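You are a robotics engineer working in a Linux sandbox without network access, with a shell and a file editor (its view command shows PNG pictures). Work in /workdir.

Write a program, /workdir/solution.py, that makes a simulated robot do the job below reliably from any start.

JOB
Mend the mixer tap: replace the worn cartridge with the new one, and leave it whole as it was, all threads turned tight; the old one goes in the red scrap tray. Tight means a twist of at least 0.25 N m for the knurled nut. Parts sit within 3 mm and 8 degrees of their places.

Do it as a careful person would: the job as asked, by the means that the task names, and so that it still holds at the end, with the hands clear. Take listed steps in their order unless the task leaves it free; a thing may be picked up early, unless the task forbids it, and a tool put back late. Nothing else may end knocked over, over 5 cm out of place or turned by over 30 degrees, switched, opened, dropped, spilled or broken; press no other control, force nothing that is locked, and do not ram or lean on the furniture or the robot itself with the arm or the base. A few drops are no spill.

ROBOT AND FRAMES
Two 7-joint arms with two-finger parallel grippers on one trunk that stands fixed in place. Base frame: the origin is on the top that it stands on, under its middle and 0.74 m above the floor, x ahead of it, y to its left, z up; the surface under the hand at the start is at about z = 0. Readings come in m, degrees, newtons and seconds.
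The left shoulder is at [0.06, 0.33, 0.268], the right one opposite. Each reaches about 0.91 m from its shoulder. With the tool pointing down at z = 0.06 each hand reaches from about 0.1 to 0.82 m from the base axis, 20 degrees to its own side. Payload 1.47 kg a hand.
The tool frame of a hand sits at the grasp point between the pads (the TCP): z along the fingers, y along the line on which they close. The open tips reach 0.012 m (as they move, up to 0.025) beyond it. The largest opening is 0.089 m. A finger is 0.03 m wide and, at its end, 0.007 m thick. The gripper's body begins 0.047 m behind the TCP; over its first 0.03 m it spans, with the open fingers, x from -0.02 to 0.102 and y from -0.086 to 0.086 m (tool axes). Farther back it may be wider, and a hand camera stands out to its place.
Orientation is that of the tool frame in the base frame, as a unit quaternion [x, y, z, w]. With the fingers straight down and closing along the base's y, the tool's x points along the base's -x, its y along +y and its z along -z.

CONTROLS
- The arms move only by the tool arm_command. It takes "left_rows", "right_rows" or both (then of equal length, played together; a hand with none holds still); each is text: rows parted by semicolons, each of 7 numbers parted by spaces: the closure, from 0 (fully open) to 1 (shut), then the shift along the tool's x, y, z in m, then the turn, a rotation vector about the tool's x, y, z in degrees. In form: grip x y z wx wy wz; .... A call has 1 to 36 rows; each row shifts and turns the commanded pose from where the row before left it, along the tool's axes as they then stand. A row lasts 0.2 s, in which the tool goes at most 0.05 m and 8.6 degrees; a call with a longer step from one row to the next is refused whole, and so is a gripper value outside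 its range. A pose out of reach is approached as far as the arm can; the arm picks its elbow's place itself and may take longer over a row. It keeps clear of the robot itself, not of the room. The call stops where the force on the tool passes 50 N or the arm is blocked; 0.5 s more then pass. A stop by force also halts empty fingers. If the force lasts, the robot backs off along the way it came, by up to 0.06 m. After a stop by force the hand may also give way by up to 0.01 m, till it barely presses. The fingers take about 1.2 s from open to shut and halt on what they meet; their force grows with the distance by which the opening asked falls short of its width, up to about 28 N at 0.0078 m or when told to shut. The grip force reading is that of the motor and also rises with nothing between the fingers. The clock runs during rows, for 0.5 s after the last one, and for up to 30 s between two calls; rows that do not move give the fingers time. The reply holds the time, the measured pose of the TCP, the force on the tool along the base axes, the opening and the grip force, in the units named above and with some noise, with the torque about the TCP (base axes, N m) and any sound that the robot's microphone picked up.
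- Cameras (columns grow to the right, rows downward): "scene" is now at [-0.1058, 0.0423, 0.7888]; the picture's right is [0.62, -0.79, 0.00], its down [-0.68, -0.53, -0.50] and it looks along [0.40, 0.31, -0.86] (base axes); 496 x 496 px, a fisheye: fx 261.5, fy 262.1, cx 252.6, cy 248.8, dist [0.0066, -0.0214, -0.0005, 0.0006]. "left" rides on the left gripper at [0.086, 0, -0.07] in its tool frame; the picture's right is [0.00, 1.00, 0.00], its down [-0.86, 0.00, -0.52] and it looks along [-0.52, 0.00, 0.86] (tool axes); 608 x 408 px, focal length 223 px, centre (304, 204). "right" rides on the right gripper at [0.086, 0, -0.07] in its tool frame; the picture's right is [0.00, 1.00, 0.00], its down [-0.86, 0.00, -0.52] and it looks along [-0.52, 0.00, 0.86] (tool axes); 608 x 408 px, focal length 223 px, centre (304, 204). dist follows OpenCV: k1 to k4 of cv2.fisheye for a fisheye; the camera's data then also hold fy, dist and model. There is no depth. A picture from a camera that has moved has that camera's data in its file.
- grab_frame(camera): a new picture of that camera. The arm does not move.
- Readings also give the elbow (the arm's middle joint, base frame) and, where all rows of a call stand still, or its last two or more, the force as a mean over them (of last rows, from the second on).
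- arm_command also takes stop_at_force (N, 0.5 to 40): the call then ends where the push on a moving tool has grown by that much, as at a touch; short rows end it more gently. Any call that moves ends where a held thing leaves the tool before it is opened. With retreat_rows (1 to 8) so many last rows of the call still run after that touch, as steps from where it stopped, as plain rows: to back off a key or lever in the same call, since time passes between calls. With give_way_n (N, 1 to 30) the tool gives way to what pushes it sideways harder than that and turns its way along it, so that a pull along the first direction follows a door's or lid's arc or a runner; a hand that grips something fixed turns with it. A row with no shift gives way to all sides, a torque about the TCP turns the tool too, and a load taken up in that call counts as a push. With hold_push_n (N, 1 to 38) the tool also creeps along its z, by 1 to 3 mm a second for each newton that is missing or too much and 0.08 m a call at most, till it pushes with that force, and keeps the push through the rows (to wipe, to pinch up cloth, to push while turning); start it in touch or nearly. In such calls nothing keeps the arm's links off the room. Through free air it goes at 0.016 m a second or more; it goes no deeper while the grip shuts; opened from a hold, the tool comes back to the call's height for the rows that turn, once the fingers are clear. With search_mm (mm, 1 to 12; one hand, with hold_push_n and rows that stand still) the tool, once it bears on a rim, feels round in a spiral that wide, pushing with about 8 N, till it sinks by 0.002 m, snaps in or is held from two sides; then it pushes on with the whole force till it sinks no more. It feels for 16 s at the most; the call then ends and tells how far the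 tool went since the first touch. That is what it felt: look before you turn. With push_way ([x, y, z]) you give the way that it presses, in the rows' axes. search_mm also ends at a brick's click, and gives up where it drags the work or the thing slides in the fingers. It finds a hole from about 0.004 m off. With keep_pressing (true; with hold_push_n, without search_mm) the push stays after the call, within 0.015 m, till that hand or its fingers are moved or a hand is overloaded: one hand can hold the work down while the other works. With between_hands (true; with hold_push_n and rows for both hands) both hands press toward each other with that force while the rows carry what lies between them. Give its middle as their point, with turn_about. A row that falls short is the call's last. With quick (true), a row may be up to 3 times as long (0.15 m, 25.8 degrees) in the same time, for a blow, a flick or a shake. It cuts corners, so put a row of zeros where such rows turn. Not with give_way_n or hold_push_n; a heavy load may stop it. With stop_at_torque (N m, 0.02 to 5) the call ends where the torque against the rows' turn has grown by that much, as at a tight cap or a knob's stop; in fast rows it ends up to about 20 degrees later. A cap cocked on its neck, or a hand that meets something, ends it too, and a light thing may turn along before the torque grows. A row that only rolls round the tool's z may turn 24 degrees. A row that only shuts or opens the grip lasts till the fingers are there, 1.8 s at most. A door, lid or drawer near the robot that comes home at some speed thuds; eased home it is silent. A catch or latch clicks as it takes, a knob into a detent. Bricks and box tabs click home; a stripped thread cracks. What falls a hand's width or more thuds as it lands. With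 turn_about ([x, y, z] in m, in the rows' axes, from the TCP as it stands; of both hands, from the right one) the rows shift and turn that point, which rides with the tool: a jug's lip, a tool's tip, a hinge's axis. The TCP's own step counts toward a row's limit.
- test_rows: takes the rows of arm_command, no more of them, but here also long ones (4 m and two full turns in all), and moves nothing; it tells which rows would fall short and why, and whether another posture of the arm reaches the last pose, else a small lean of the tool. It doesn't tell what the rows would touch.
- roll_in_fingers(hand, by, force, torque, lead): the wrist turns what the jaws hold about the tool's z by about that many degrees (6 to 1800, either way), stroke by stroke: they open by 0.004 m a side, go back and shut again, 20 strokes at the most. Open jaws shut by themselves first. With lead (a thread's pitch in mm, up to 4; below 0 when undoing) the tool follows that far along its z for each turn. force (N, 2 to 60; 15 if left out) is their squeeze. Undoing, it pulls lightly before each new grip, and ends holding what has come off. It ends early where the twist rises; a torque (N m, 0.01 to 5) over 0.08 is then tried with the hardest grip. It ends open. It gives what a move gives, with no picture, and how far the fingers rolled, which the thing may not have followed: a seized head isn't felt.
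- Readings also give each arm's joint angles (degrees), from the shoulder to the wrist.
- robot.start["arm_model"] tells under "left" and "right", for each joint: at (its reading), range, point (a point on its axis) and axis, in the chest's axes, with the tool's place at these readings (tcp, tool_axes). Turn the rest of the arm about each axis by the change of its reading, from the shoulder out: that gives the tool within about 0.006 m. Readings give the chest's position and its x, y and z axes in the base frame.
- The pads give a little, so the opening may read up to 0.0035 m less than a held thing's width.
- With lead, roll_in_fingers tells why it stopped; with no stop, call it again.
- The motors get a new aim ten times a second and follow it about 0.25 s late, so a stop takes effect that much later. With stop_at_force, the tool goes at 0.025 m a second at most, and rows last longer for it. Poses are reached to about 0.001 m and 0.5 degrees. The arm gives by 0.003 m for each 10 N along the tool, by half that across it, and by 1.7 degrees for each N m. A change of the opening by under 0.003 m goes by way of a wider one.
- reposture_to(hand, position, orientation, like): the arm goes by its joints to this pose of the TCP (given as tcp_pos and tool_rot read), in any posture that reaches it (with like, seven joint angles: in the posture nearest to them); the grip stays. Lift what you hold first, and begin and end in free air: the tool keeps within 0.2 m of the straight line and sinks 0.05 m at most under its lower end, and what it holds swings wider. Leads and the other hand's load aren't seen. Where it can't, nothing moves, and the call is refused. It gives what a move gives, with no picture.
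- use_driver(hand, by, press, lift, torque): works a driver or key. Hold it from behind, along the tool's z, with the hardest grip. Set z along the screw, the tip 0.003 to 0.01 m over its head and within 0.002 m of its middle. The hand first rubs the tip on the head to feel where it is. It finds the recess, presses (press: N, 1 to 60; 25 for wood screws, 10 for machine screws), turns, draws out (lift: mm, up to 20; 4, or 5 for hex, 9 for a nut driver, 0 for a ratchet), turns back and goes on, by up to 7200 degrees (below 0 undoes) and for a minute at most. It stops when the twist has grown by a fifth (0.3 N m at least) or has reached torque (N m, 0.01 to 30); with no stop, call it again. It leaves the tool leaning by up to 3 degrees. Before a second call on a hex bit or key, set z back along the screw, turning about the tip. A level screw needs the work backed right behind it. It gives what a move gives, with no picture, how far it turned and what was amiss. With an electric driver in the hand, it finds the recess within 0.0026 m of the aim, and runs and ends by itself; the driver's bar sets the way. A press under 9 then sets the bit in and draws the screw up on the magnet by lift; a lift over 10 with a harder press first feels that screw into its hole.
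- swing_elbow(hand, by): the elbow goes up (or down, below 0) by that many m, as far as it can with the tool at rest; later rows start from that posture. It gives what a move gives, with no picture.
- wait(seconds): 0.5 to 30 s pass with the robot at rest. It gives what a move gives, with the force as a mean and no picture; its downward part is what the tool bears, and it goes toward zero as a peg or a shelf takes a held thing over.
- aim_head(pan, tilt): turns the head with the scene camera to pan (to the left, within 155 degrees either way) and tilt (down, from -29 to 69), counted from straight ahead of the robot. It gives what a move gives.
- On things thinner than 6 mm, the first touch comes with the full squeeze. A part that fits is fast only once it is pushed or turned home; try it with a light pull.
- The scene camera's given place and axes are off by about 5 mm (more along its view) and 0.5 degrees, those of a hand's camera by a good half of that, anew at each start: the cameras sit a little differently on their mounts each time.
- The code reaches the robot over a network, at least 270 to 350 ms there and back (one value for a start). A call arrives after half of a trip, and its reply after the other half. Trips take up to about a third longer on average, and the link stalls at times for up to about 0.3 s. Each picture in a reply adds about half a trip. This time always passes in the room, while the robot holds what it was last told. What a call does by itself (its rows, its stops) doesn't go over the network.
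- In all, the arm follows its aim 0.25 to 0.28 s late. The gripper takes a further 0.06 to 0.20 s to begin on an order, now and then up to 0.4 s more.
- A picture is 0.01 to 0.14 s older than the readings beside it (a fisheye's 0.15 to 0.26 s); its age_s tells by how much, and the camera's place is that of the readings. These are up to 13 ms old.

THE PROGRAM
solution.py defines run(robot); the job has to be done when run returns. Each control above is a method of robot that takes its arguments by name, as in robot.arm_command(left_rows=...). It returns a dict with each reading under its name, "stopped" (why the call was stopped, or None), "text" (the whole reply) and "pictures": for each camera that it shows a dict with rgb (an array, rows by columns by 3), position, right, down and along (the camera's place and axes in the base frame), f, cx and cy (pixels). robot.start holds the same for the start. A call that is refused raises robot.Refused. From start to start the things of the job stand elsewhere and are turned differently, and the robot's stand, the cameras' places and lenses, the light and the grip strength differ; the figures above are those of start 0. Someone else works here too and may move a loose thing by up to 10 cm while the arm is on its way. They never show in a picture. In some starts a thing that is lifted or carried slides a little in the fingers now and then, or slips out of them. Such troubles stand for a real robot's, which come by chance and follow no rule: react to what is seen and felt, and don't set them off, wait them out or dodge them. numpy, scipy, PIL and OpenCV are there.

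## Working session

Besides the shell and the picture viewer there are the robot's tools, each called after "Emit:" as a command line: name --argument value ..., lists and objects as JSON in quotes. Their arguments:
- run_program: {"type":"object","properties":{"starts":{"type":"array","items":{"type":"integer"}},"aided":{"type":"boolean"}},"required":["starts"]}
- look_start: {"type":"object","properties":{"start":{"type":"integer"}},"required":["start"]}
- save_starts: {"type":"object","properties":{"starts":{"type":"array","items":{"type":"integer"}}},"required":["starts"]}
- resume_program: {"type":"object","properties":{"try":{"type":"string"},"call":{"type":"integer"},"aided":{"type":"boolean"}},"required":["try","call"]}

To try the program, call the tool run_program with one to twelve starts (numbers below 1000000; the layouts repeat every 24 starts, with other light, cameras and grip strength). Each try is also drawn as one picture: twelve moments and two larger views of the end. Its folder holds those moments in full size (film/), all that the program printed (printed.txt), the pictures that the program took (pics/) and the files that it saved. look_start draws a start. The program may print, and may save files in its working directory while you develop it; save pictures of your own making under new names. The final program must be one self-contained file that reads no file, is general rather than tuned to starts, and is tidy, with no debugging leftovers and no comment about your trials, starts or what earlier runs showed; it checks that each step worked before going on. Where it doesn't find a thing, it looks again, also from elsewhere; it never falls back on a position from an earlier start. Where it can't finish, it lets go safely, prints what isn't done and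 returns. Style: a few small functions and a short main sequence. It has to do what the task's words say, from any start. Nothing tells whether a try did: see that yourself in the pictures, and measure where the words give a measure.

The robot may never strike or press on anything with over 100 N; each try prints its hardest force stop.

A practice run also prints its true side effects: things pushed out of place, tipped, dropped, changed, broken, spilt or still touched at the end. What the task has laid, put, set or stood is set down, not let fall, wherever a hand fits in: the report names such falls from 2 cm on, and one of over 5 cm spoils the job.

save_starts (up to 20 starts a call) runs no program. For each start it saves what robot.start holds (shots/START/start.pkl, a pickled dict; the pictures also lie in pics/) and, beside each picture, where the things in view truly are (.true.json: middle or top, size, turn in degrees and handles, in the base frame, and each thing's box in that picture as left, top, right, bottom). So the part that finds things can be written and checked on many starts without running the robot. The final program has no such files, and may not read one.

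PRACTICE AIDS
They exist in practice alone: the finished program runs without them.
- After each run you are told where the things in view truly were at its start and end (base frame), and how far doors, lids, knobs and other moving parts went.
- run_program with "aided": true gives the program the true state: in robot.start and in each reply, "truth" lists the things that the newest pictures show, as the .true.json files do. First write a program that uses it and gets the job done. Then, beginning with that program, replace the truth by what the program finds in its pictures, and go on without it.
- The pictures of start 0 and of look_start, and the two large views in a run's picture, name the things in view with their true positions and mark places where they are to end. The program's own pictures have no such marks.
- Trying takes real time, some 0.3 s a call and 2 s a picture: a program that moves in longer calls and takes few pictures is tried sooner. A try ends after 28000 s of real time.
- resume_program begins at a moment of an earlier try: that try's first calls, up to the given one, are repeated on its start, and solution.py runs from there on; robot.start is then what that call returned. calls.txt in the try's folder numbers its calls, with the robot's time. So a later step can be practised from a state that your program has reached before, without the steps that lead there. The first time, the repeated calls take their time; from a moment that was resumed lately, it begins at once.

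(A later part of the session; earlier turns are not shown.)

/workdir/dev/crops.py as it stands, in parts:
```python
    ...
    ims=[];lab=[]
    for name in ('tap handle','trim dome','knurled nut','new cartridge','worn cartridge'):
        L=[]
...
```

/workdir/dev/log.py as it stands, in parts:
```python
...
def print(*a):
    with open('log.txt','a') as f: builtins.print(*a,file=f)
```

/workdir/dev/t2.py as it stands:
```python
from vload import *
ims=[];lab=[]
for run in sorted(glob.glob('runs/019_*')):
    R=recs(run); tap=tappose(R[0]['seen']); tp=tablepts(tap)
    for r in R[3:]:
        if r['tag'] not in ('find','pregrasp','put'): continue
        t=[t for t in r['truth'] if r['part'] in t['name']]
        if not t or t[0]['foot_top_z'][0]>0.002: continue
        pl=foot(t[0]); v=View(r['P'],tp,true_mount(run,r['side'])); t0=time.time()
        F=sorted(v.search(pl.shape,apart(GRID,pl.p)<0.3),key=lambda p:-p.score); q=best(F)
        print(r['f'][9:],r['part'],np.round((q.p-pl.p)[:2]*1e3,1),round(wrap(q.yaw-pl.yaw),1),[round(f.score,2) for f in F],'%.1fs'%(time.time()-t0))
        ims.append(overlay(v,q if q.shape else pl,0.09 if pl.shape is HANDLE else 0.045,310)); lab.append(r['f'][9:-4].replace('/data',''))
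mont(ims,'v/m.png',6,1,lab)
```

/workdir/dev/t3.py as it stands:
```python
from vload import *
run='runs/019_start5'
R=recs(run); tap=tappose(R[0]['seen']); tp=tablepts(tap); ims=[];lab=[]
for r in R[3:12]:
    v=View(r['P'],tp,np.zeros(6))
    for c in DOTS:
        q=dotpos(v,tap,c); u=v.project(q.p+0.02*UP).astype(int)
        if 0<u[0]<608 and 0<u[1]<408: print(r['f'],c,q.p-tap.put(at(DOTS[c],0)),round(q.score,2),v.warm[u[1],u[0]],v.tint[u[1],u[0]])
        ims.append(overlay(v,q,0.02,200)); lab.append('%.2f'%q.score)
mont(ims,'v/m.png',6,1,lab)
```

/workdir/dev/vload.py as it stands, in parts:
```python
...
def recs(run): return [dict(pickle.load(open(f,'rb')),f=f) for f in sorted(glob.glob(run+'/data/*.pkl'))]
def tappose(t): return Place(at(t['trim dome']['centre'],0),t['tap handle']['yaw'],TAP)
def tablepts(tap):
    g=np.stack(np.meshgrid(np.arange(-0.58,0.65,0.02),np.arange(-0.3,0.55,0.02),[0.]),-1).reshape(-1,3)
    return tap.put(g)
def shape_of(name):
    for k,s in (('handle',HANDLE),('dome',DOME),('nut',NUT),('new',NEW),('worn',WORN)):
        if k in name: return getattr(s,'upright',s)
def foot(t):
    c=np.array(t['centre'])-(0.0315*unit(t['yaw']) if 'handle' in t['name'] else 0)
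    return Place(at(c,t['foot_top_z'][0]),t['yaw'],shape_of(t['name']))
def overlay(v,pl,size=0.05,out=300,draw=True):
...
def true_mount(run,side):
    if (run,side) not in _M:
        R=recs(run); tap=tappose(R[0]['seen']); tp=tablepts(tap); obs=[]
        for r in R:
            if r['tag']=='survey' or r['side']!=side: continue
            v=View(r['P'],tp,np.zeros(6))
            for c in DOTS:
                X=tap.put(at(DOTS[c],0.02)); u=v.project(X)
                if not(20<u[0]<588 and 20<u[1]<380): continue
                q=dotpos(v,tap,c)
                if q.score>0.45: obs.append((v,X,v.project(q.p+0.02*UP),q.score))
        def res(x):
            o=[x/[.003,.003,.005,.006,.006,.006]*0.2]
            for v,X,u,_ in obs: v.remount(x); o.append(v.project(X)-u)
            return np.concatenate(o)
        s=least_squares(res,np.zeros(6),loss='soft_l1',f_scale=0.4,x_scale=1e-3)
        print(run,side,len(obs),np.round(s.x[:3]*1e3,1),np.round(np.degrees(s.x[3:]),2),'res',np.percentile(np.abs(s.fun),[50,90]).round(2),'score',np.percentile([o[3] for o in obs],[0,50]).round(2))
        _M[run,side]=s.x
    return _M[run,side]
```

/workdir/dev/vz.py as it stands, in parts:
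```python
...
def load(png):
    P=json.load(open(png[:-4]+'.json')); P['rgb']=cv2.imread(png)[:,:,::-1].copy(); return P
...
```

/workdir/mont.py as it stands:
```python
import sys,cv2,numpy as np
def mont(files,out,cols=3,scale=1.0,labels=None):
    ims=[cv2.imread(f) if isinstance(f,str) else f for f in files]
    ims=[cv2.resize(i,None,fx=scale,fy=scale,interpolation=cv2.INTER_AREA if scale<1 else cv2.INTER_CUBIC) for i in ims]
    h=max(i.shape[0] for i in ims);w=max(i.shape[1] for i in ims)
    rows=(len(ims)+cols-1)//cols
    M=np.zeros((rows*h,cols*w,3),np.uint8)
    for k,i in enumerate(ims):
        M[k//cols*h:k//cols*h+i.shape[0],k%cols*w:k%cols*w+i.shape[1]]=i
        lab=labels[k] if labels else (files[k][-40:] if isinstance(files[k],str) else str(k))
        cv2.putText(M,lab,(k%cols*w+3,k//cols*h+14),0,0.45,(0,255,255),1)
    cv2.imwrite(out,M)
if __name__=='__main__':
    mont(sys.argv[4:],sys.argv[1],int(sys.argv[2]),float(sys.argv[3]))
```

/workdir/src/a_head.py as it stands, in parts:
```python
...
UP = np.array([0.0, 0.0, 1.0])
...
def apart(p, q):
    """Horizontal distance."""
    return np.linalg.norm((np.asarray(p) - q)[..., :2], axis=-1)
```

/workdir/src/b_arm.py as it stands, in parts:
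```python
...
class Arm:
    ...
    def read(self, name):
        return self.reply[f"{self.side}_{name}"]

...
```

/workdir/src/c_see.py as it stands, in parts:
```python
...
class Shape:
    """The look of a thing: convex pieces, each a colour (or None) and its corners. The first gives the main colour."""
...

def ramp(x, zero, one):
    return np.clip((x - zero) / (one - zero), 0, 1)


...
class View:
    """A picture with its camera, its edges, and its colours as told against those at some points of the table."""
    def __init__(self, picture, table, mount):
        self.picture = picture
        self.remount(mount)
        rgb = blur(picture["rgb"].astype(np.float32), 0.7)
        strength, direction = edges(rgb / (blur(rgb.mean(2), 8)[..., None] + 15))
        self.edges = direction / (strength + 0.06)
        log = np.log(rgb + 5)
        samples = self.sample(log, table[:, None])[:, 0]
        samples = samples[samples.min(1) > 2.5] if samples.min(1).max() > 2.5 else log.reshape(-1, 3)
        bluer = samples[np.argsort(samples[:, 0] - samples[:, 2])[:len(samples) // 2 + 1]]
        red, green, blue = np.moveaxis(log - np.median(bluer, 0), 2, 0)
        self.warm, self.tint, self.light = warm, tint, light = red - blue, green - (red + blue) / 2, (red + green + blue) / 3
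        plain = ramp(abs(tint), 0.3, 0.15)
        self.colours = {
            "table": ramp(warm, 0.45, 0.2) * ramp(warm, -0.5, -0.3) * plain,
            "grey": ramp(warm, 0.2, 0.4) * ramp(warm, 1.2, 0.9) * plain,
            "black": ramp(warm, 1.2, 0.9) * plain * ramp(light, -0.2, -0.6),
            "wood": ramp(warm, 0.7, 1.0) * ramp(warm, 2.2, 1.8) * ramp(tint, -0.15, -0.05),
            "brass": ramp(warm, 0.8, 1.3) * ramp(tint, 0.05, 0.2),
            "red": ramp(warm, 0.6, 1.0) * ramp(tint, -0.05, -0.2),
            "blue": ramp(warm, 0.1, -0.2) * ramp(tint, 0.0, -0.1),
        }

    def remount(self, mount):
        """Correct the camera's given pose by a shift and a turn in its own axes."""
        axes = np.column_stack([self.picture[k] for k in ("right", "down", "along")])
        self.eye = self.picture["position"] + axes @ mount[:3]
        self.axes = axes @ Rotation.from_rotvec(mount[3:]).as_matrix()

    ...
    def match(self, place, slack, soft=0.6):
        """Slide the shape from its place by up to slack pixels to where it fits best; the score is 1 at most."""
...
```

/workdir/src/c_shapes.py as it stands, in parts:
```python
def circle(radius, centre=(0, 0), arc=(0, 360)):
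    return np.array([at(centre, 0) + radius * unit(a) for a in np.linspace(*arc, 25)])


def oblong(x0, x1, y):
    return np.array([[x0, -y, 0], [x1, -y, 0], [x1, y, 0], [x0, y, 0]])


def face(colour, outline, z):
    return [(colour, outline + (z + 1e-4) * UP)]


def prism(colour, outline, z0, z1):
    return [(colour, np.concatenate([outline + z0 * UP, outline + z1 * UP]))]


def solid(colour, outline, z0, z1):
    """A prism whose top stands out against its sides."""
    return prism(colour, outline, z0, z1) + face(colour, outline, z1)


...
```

```bash
cd /workdir && python3 - <<'E'
s=open('src/c_see.py').read()
a=s.index('        plain = ramp(abs(tint)'); b=s.index('    def remount')
s=s[:a]+'''        self.colours = {name: within(warm, *warms, 0.16) * within(tint, *tints, 0.06) * within(light, -9, lightest, 0.4)
                        for name, (warms, tints, lightest) in COLOURS.items()}

'''+s[b:]
s=s.replace('''def ramp(x, zero, one):
    return np.clip((x - zero) / (one - zero), 0, 1)
''','''# Ranges of red over blue, of green over both, and the most brightness: logarithms, less those of the table.
COLOURS = {"table": ((-0.3, 0.22), (-0.08, 0.08), 9), "grey": ((0.2, 0.68), (-0.1, 0.1), 9),
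           "black": ((0.18, 0.7), (-0.1, 0.1), -0.35), "wood": ((0.6, 1.3), (-0.12, 0.14), 9),
           "brass": ((0.65, 9), (0.12, 9), 9), "red": ((0.55, 9), (-9, -0.12), 9), "blue": ((-9, 0.35), (-9, -0.06), 9)}


def within(x, low, high, fringe):
    return np.clip(np.minimum(x - low, high - x) / fringe + 0.5, 0, 1)
''')
open('src/c_see.py','w').write(s)
E
python3 dev/t3.py; sed -i 's/q.score>0.45/q.score>0.3/' dev/vload.py; python3 dev/t2.py
```

```text
runs/019_start5/data/004_calib.pkl red [-0.0002  0.0011  0.    ] 0.04 0.35520792 -0.07382679
runs/019_start5/data/004_calib.pkl blue [-0.0003  0.0001  0.    ] 0.3 -0.45817447 -0.12995946
runs/019_start5/data/005_calib.pkl red [-0.0013  0.0012  0.    ] 0.52 1.1630912 -0.35772085
runs/019_start5/data/005_calib.pkl blue [-0.0162  0.011   0.    ] 0.05 0.25606942 -0.055316806
runs/019_start5/data/006_calib.pkl red [-0.0002 -0.0011  0.    ] 0.12 1.2920804 -0.46873903
runs/019_start5/data/006_calib.pkl blue [ 0.0007 -0.0007  0.    ] 0.56 -0.21047974 -0.13243484
runs/019_start5/data/007_pregrasp.pkl red [ 0.0005 -0.0039  0.    ] 0.03 0.17179418 0.009193063
runs/019_start5/data/007_pregrasp.pkl blue [ 0.0006 -0.0006  0.    ] 0.55 -0.20085287 -0.13440728
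runs/019_start5/data/008_lifted.pkl red [ 0.0016 -0.0049  0.    ] 0.02 0.16840363 0.0033314228
runs/019_start5/data/008_lifted.pkl blue [-0.0002 -0.0013  0.    ] 0.25 -0.20047522 -0.14185214
runs/019_start5/data/009_carried.pkl red [-0.0019  0.0001  0.    ] 0.3 1.3773818 -0.3999908
runs/019_start5/data/009_carried.pkl blue [0.0194 0.0299 0.    ] 0.04 0.29029107 0.08437538
runs/019_start5/data/010_put.pkl red [-0.001  -0.0006  0.    ] 0.48 1.3319988 -0.36883354
runs/019_start5/data/010_put.pkl blue [ 0.0013 -0.0373  0.    ] 0.01 0.13143444 -0.0161407
runs/019_start5/data/011_pregrasp.pkl red [-0.002   0.0119  0.    ] 0.03 0.8801863 0.057436824
runs/019_start5/data/011_pregrasp.pkl blue [-0.0003 -0.0002  0.    ] 0.07 0.23070145 -0.033852577
runs/019_start5/data/012_lifted.pkl red [-0.0035  0.0066  0.    ] 0.09 1.6559627 -0.39719117
runs/019_start5/data/012_lifted.pkl blue [-0.0005  0.0002  0.    ] 0.25 -0.38482618 -0.1456325
runs/019_start14 right 19 [-2.7 -3.3 -1.4] [-0.08  0.26 -0.32] res [0.16 0.58] score [0.33 0.49]
start14/data/010_put.pkl handle [ 0.3 -0.3] 0.1 [0.4, 0.17, 0.15, 0.12] 1.7s
start14/data/014_put.pkl dome [0.2 0.8] -85.0 [0.45, 0.07, 0.07, 0.04] 0.1s
start14/data/018_put.pkl nut [0.1 1.3] -120.0 [0.51, 0.51, 0.51, 0.5] 0.1s
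runs/019_start2 left 23 [-1.  -1.3  2.9] [-0.14  0.51  0.33] res [0.12 0.41] score [0.35 0.59]
start2/data/010_put.pkl handle [0.6 0.4] 0.1 [0.36, 0.19, 0.19, 0.13] 1.8s
start2/data/014_put.pkl dome [1.3 0.6] 173.0 [0.41, 0.09, 0.09, 0.09] 0.1s
start2/data/018_put.pkl nut [0.  1.2] 77.0 [0.53, 0.53, 0.53, 0.05] 0.1s
start2/data/023_find.pkl new cartridge [-108.1   -5. ] -139.2 [0.05, 0.03, 0.02, 0.01] 1.6s
start2/data/024_pregrasp.pkl new cartridge [ 0.8 -0.3] 0.4 [0.38, 0.03, 0.02, 0.02] 2.6s
runs/019_start23 right 19 [ 1.  -0.7 -4.6] [0.06 0.24 0.02] res [0.1  0.39] score [0.3 0.5]
start23/data/010_put.pkl handle [ 0.1 -2.6] -0.7 [0.3, 0.18, 0.13, 0.13] 1.7s
start23/data/014_put.pkl dome [-259.7  -62.1] 80.0 [0.15, 0.06, 0.06, 0.05] 0.1s
start23/data/018_put.pkl nut [-0.1 -0.9] 111.0 [0.23, 0.22, 0.22, 0.06] 0.1s
start23/data/023_find.pkl new cartridge [-0.6 -0.8] 3.4 [0.17, 0.01, 0.01, 0.01] 1.9s
start23/data/024_pregrasp.pkl new cartridge [-0.3  0.1] -18.5 [0.16, 0.01, 0.01, 0.01] 2.6s
runs/019_start5 right 18 [-0.3 -0.9  2.5] [-0.22  0.14 -0.07] res [0.19 0.44] score [0.47 0.55]
start5/data/010_put.pkl handle [-0.6  0.1] -0.2 [0.23, 0.23, 0.13, 0.13] 1.6s
start5/data/014_put.pkl dome [-0.  -0.1] 101.0 [0.44, 0.05, 0.04, 0.04] 0.1s
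start5/data/024_find.pkl new cartridge [-182.8   25.4] 94.6 [0.06, 0.04, 0.03, 0.02] 1.6s
start5/data/025_pregrasp.pkl new cartridge [-0.7 -0.8] 0.2 [0.29, 0.03, 0.03, 0.02] 2.3s
start5/data/029_find.pkl nut [-0.8  0.5] -155.0 [0.49, 0.49, 0.49, 0.05] 0.1s
start5/data/030_pregrasp.pkl nut [0.2 1.2] -155.0 [0.49, 0.49, 0.26, 0.15] 0.2s
start5/data/034_find.pkl dome [-0.6 -0.2] 101.0 [0.44, 0.05, 0.05, 0.04] 0.1s
start5/data/035_pregrasp.pkl dome [-80.3 198.4] 101.0 [0.1, 0.07, 0.06, 0.06] 0.1s
start5/data/039_find.pkl handle [ 0.  -0.2] 0.7 [0.23, 0.23, 0.14, 0.11] 1.7s
start5/data/040_pregrasp.pkl handle [-0.8 -0.4] 1.3 [0.31, 0.12, 0.12, 0.1] 2.4s
```

View /workdir/v/m.png

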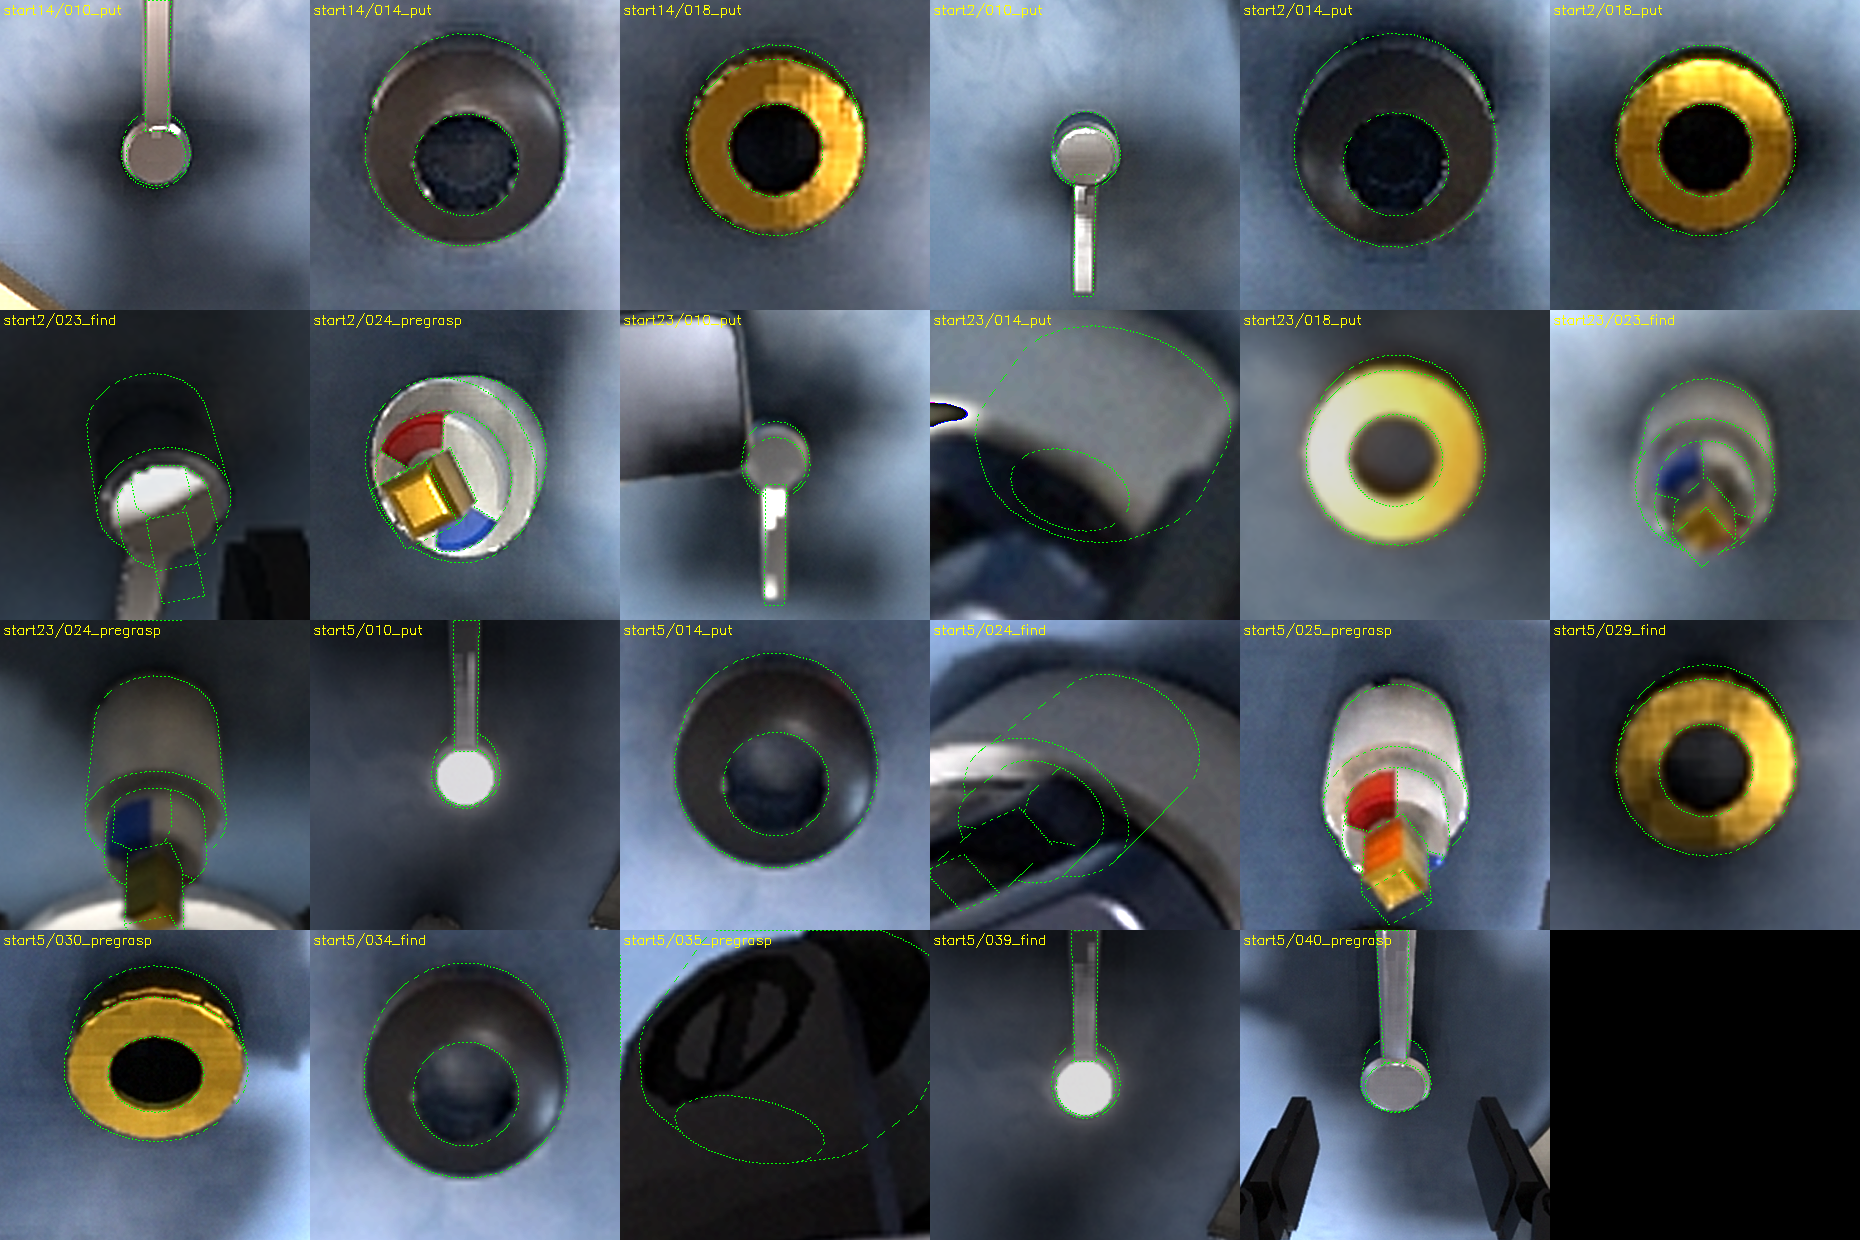

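```bash
cd /workdir && cat > dev/t5.py <<'E'
from vload import *
from scipy.optimize import minimize
D={}
for run in sorted(glob.glob('runs/019_*')):
    R=recs(run); tap=tappose(R[0]['seen']); tp=tablepts(tap)
    for r in R[3:]:
        for t in r['truth']:
            if not shape_of(t['name']) or t['foot_top_z'][0]>0.005: continue
            pl=foot(t); v=View(r['P'],tp,true_mount(run,r['side'])) if 0 else None
            P=r['P']; d=(pl.p-P['position'])@np.column_stack([P[k] for k in ('right','down','along')]); u=d[:2]/d[2]*223+[304,204]
            if d[2]>0 and np.linalg.norm(d)<0.42 and 50<u[0]<558 and 40<u[1]<(230 if 150<u[0]<460 else 290):
                D.setdefault(t['name'],[]).append((View(P,tp,true_mount(run,r['side'])),pl))
def cart(x):
    R,body,rn,neck,s,top,a,ri=x*1e-3*[1,1,1,1,1,1,1000,1]
    pieces = solid('grey', circle(R), 0, body) + solid('brass', oblong(-s,s,s), neck, top)
    for shade, arc in ("blue", (-a, a)), ('grey', (a, 180-a)), ("red", (180-a, 180+a)), ('grey', (180+a, 360-a)):
        pieces += prism(shade, np.concatenate([circle(rn, arc=arc), circle(ri, arc=arc)]), body, neck)
    return Shape(pieces,18)
def nut(x):
    R,h,r=x*1e-3
    return Shape(solid("brass", circle(R), 0, h) + face(None, circle(r), h+1e-4))
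def dome(x):
    R,h,r2,h2,r,h3=x*1e-3
    return Shape([("black", np.concatenate([circle(q) + z * UP for q, z in ((R, 0), (R, h), (r2,h2), (r,h3))]))]+ face(None, circle(r), h3))
def handle(x):
    R,h,r,h2,x0,z0,x1,z1,w=x*1e-3
    return Shape(prism("grey", circle(R), 0, h) + face("grey", circle(r), h2)+ [("grey", np.concatenate([oblong(x0,x0+.001,w) + z0 * UP, oblong(x1-.001,x1, w) + z1 * UP]))], 36)
for name,fn,x in (('new cartridge',cart,[17.5,37,12,49,5,69,35,5]),('knurled nut',nut,[24,16,12.5]),('trim dome',dome,[27,17,22,24,13.5,28]),('tap handle',handle,[18,20,15.5,22,12,16,81,31,5.5])):
    x=np.array(x,float); data=D[name][:16]
    def f(x):
        Q=[v.match(replace(pl,shape=fn(x)),3) for v,pl in data]
        return np.mean([q.score for q in Q]),np.sqrt(np.mean([apart(q.p,pl.p)**2 for q,(v,pl) in zip(Q,data)]))*1e3
    g=lambda x:(lambda s,e:s*(1-0.05*e))(*f(x))
    b=g(x); print(name,len(data),f(x))
    for step in (2,1,1,.5,.5,.25):
        for i in range(len(x)):
            for sg in (1,-1):
                y=x.copy(); y[i]+=sg*step*(3 if x[i]==35 else 1); c=g(y)
                if c>b: b,x=c,y; break
    print('  ',x,f(x))
E
time python3 dev/t5.py
```

```text
runs/019_start14 right 19 [-2.7 -3.3 -1.4] [-0.08  0.26 -0.32] res [0.16 0.58] score [0.33 0.49]
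runs/019_start2 left 23 [-1.  -1.3  2.9] [-0.14  0.51  0.33] res [0.12 0.41] score [0.35 0.59]
runs/019_start23 right 19 [ 1.  -0.7 -4.6] [0.06 0.24 0.02] res [0.1  0.39] score [0.3 0.5]
runs/019_start5 right 18 [-0.3 -0.9  2.5] [-0.22  0.14 -0.07] res [0.19 0.44] score [0.47 0.55]
new cartridge 16 (np.float64(0.28920421842485666), np.float64(1.2978606788433684))
   [17.5  36.   11.5  51.5   4.75 65.5  30.    5.75] (np.float64(0.36216546408832073), np.float64(1.2562829684181658))
knurled nut 14 (np.float64(0.4792646925364222), np.float64(1.1710276924287515))
   [24.   14.25 12.25] (np.float64(0.4919325719986643), np.float64(0.840514927385411))
trim dome 16 (np.float64(0.4308174718171358), np.float64(1.100369599844419))
   [27.   15.75 22.25 23.5  13.   25.5 ] (np.float64(0.4525978546589613), np.float64(0.784748905442913))
tap handle 16 (np.float64(0.2823081789538264), np.float64(1.7773389247996583))
   [18.   18.25 15.   22.25 16.5  18.5  81.   29.5   7.  ] (np.float64(0.3326696129515767), np.float64(1.3773615286586767))
real	1m28.986s
user	1m16.739s
sys	0m11.597s
```

```bash
cd /workdir && python3 - <<'E'
import pickle
s=pickle.load(open('shots/3/start.pkl','rb'))
for k,v in s['arm_model']['right'].items(): print(k,v)
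E
grep -h -i "roll_in" dev/e*.py | head; grep -h "heard" -r runs/0*/printed.txt runs/019*/log.txt | cut -c1-200 | head -12; cat runs/019_start5/calls.txt | sed -n 1,40p | cut -c1-150
```

```text
at [44.77, -15.4, -7.04, 110.8, -1.88, 84.49, -141.83]
range [[-175.0, 175.0], [-116.0, 118.0], [-175.0, 175.0], [-3.0, 181.0], [-175.0, 175.0], [-95.0, 178.0], [-175.0, 175.0]]
point [[0.06, -0.33, 0.0], [0.06, -0.33, 0.0], [0.0047, -0.3848, 0.2825], [0.0449, -0.354, 0.2964], [0.3204, -0.1408, 0.3406], [0.3204, -0.1408, 0.3406], [0.3802, -0.0938, 0.2436]]
axis [[0.0, 0.0, 1.0], [-0.7042, 0.71, 0.0], [-0.1886, -0.1871, 0.9641], [-0.615, 0.7878, 0.0326], [0.7827, 0.615, -0.096], [-0.6178, 0.7863, 0.0], [0.0001, 0.0, -1.0]]
slides [False, False, False, False, False, False, False]
tcp [0.3802, -0.0938, 0.0938]
tool_axes [[-1.0, 0.0002, -0.0001], [0.0002, 1.0, 0.0], [0.0001, 0.0, -1.0]]
        r=b.call('roll_in_fingers', hand=h, by=-360, lead=-1.5, force=20); show(r,h); print({k:v for k,v in r.items() if not k.startswith(('left_','right_','chest','head','text','truth','pictures'))})
        r=b.call('roll_in_fingers', hand=h, by=-700, lead=-1.5, force=20); show(r,h)
left [0.5813, 0.0639, 0.1319] [ -0.1   0.  -39.9] F [-1.87, 1.62, -0.31] T [0.04, 0.02, -0.03] w 0.0537 gf 26.7 J7 -163.3 t 71.7 None ["left joints allow a turn about the tool's z of: [20.0, -350.0]",
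grip left 1 w 0.054 gf 26.5 F [-1.0, 1.5, 0.0] T [0.07, 0.01, 0.0] t 43.8 J [57.3, 32.3, -36.7, 96.7, 22.0, 58.0, 13.0] ['heard: pop']
go left [0.5804 0.065  0.188 ] err [-0.4  1.  -0.2] 0.1 F [1.1, 0.5, -1.5] w 0.0544 t 43.5 J [58.8, 28.9, -39.8, 92.0, 19.7, 66.2, 14.6] ['heard: pop']
go left [0.5797 0.065  0.1986] err [-0.1 -0.8 -0.5] 0.1 F [0.2, -0.2, 0.9] w 0.0541 t 43.1 J [58.3, 27.9, -38.9, 91.2, 18.5, 67.2, 15.5] ['heard: pop']
left [0.5804, 0.065, 0.1295] [   0.5   -0.2 -180. ] F [0.3, 1.0, -0.8] T [0.0, -0.12, -0.02] w 0.0538 gf 27.6 J7 29.9 t 467.5 ['heard: snap', "stopped in row 27 (left hand): the force on the tool chan
insert dome 0 [0.  0.5 0.6] [2.1, -0.5, -0.2] ['heard: snap', "stopped in row 15 (right hand): the force on the tool changed by as much as was asked; the commanded pose now lies on the row's line, as 
1 5.0 s reposture_to
2 9.1 s reposture_to
3 10.7 s aim_head
4 11.1 s grab_frame
5 13.8 s aim_head
6 14.2 s grab_frame
7 16.4 s aim_head
8 16.8 s grab_frame
9 20.8 s reposture_to
10 22.6 s arm_command
11 23.1 s grab_frame
12 23.7 s test_rows
13 27.8 s arm_command
14 28.2 s grab_frame
15 28.8 s test_rows
16 35.2 s arm_command
17 35.6 s grab_frame
18 37.5 s arm_command
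19 37.9 s test_rows
20 39.9 s arm_command
21 41.4 s arm_command
22 42.9 s arm_command
23 44.4 s arm_command
24 46.0 s arm_command
25 47.4 s arm_command
26 47.9 s grab_frame
27 51.6 s arm_command
28 53.1 s arm_command
29 54.6 s arm_command
30 56.1 s arm_command
31 57.6 s arm_command
32 59.5 s arm_command
33 61.5 s arm_command
34 63.0 s arm_command
35 63.4 s grab_frame
36 64.1 s test_rows
37 70.2 s arm_command
38 70.6 s grab_frame
39 73.2 s arm_command
40 76.0 s arm_command
```

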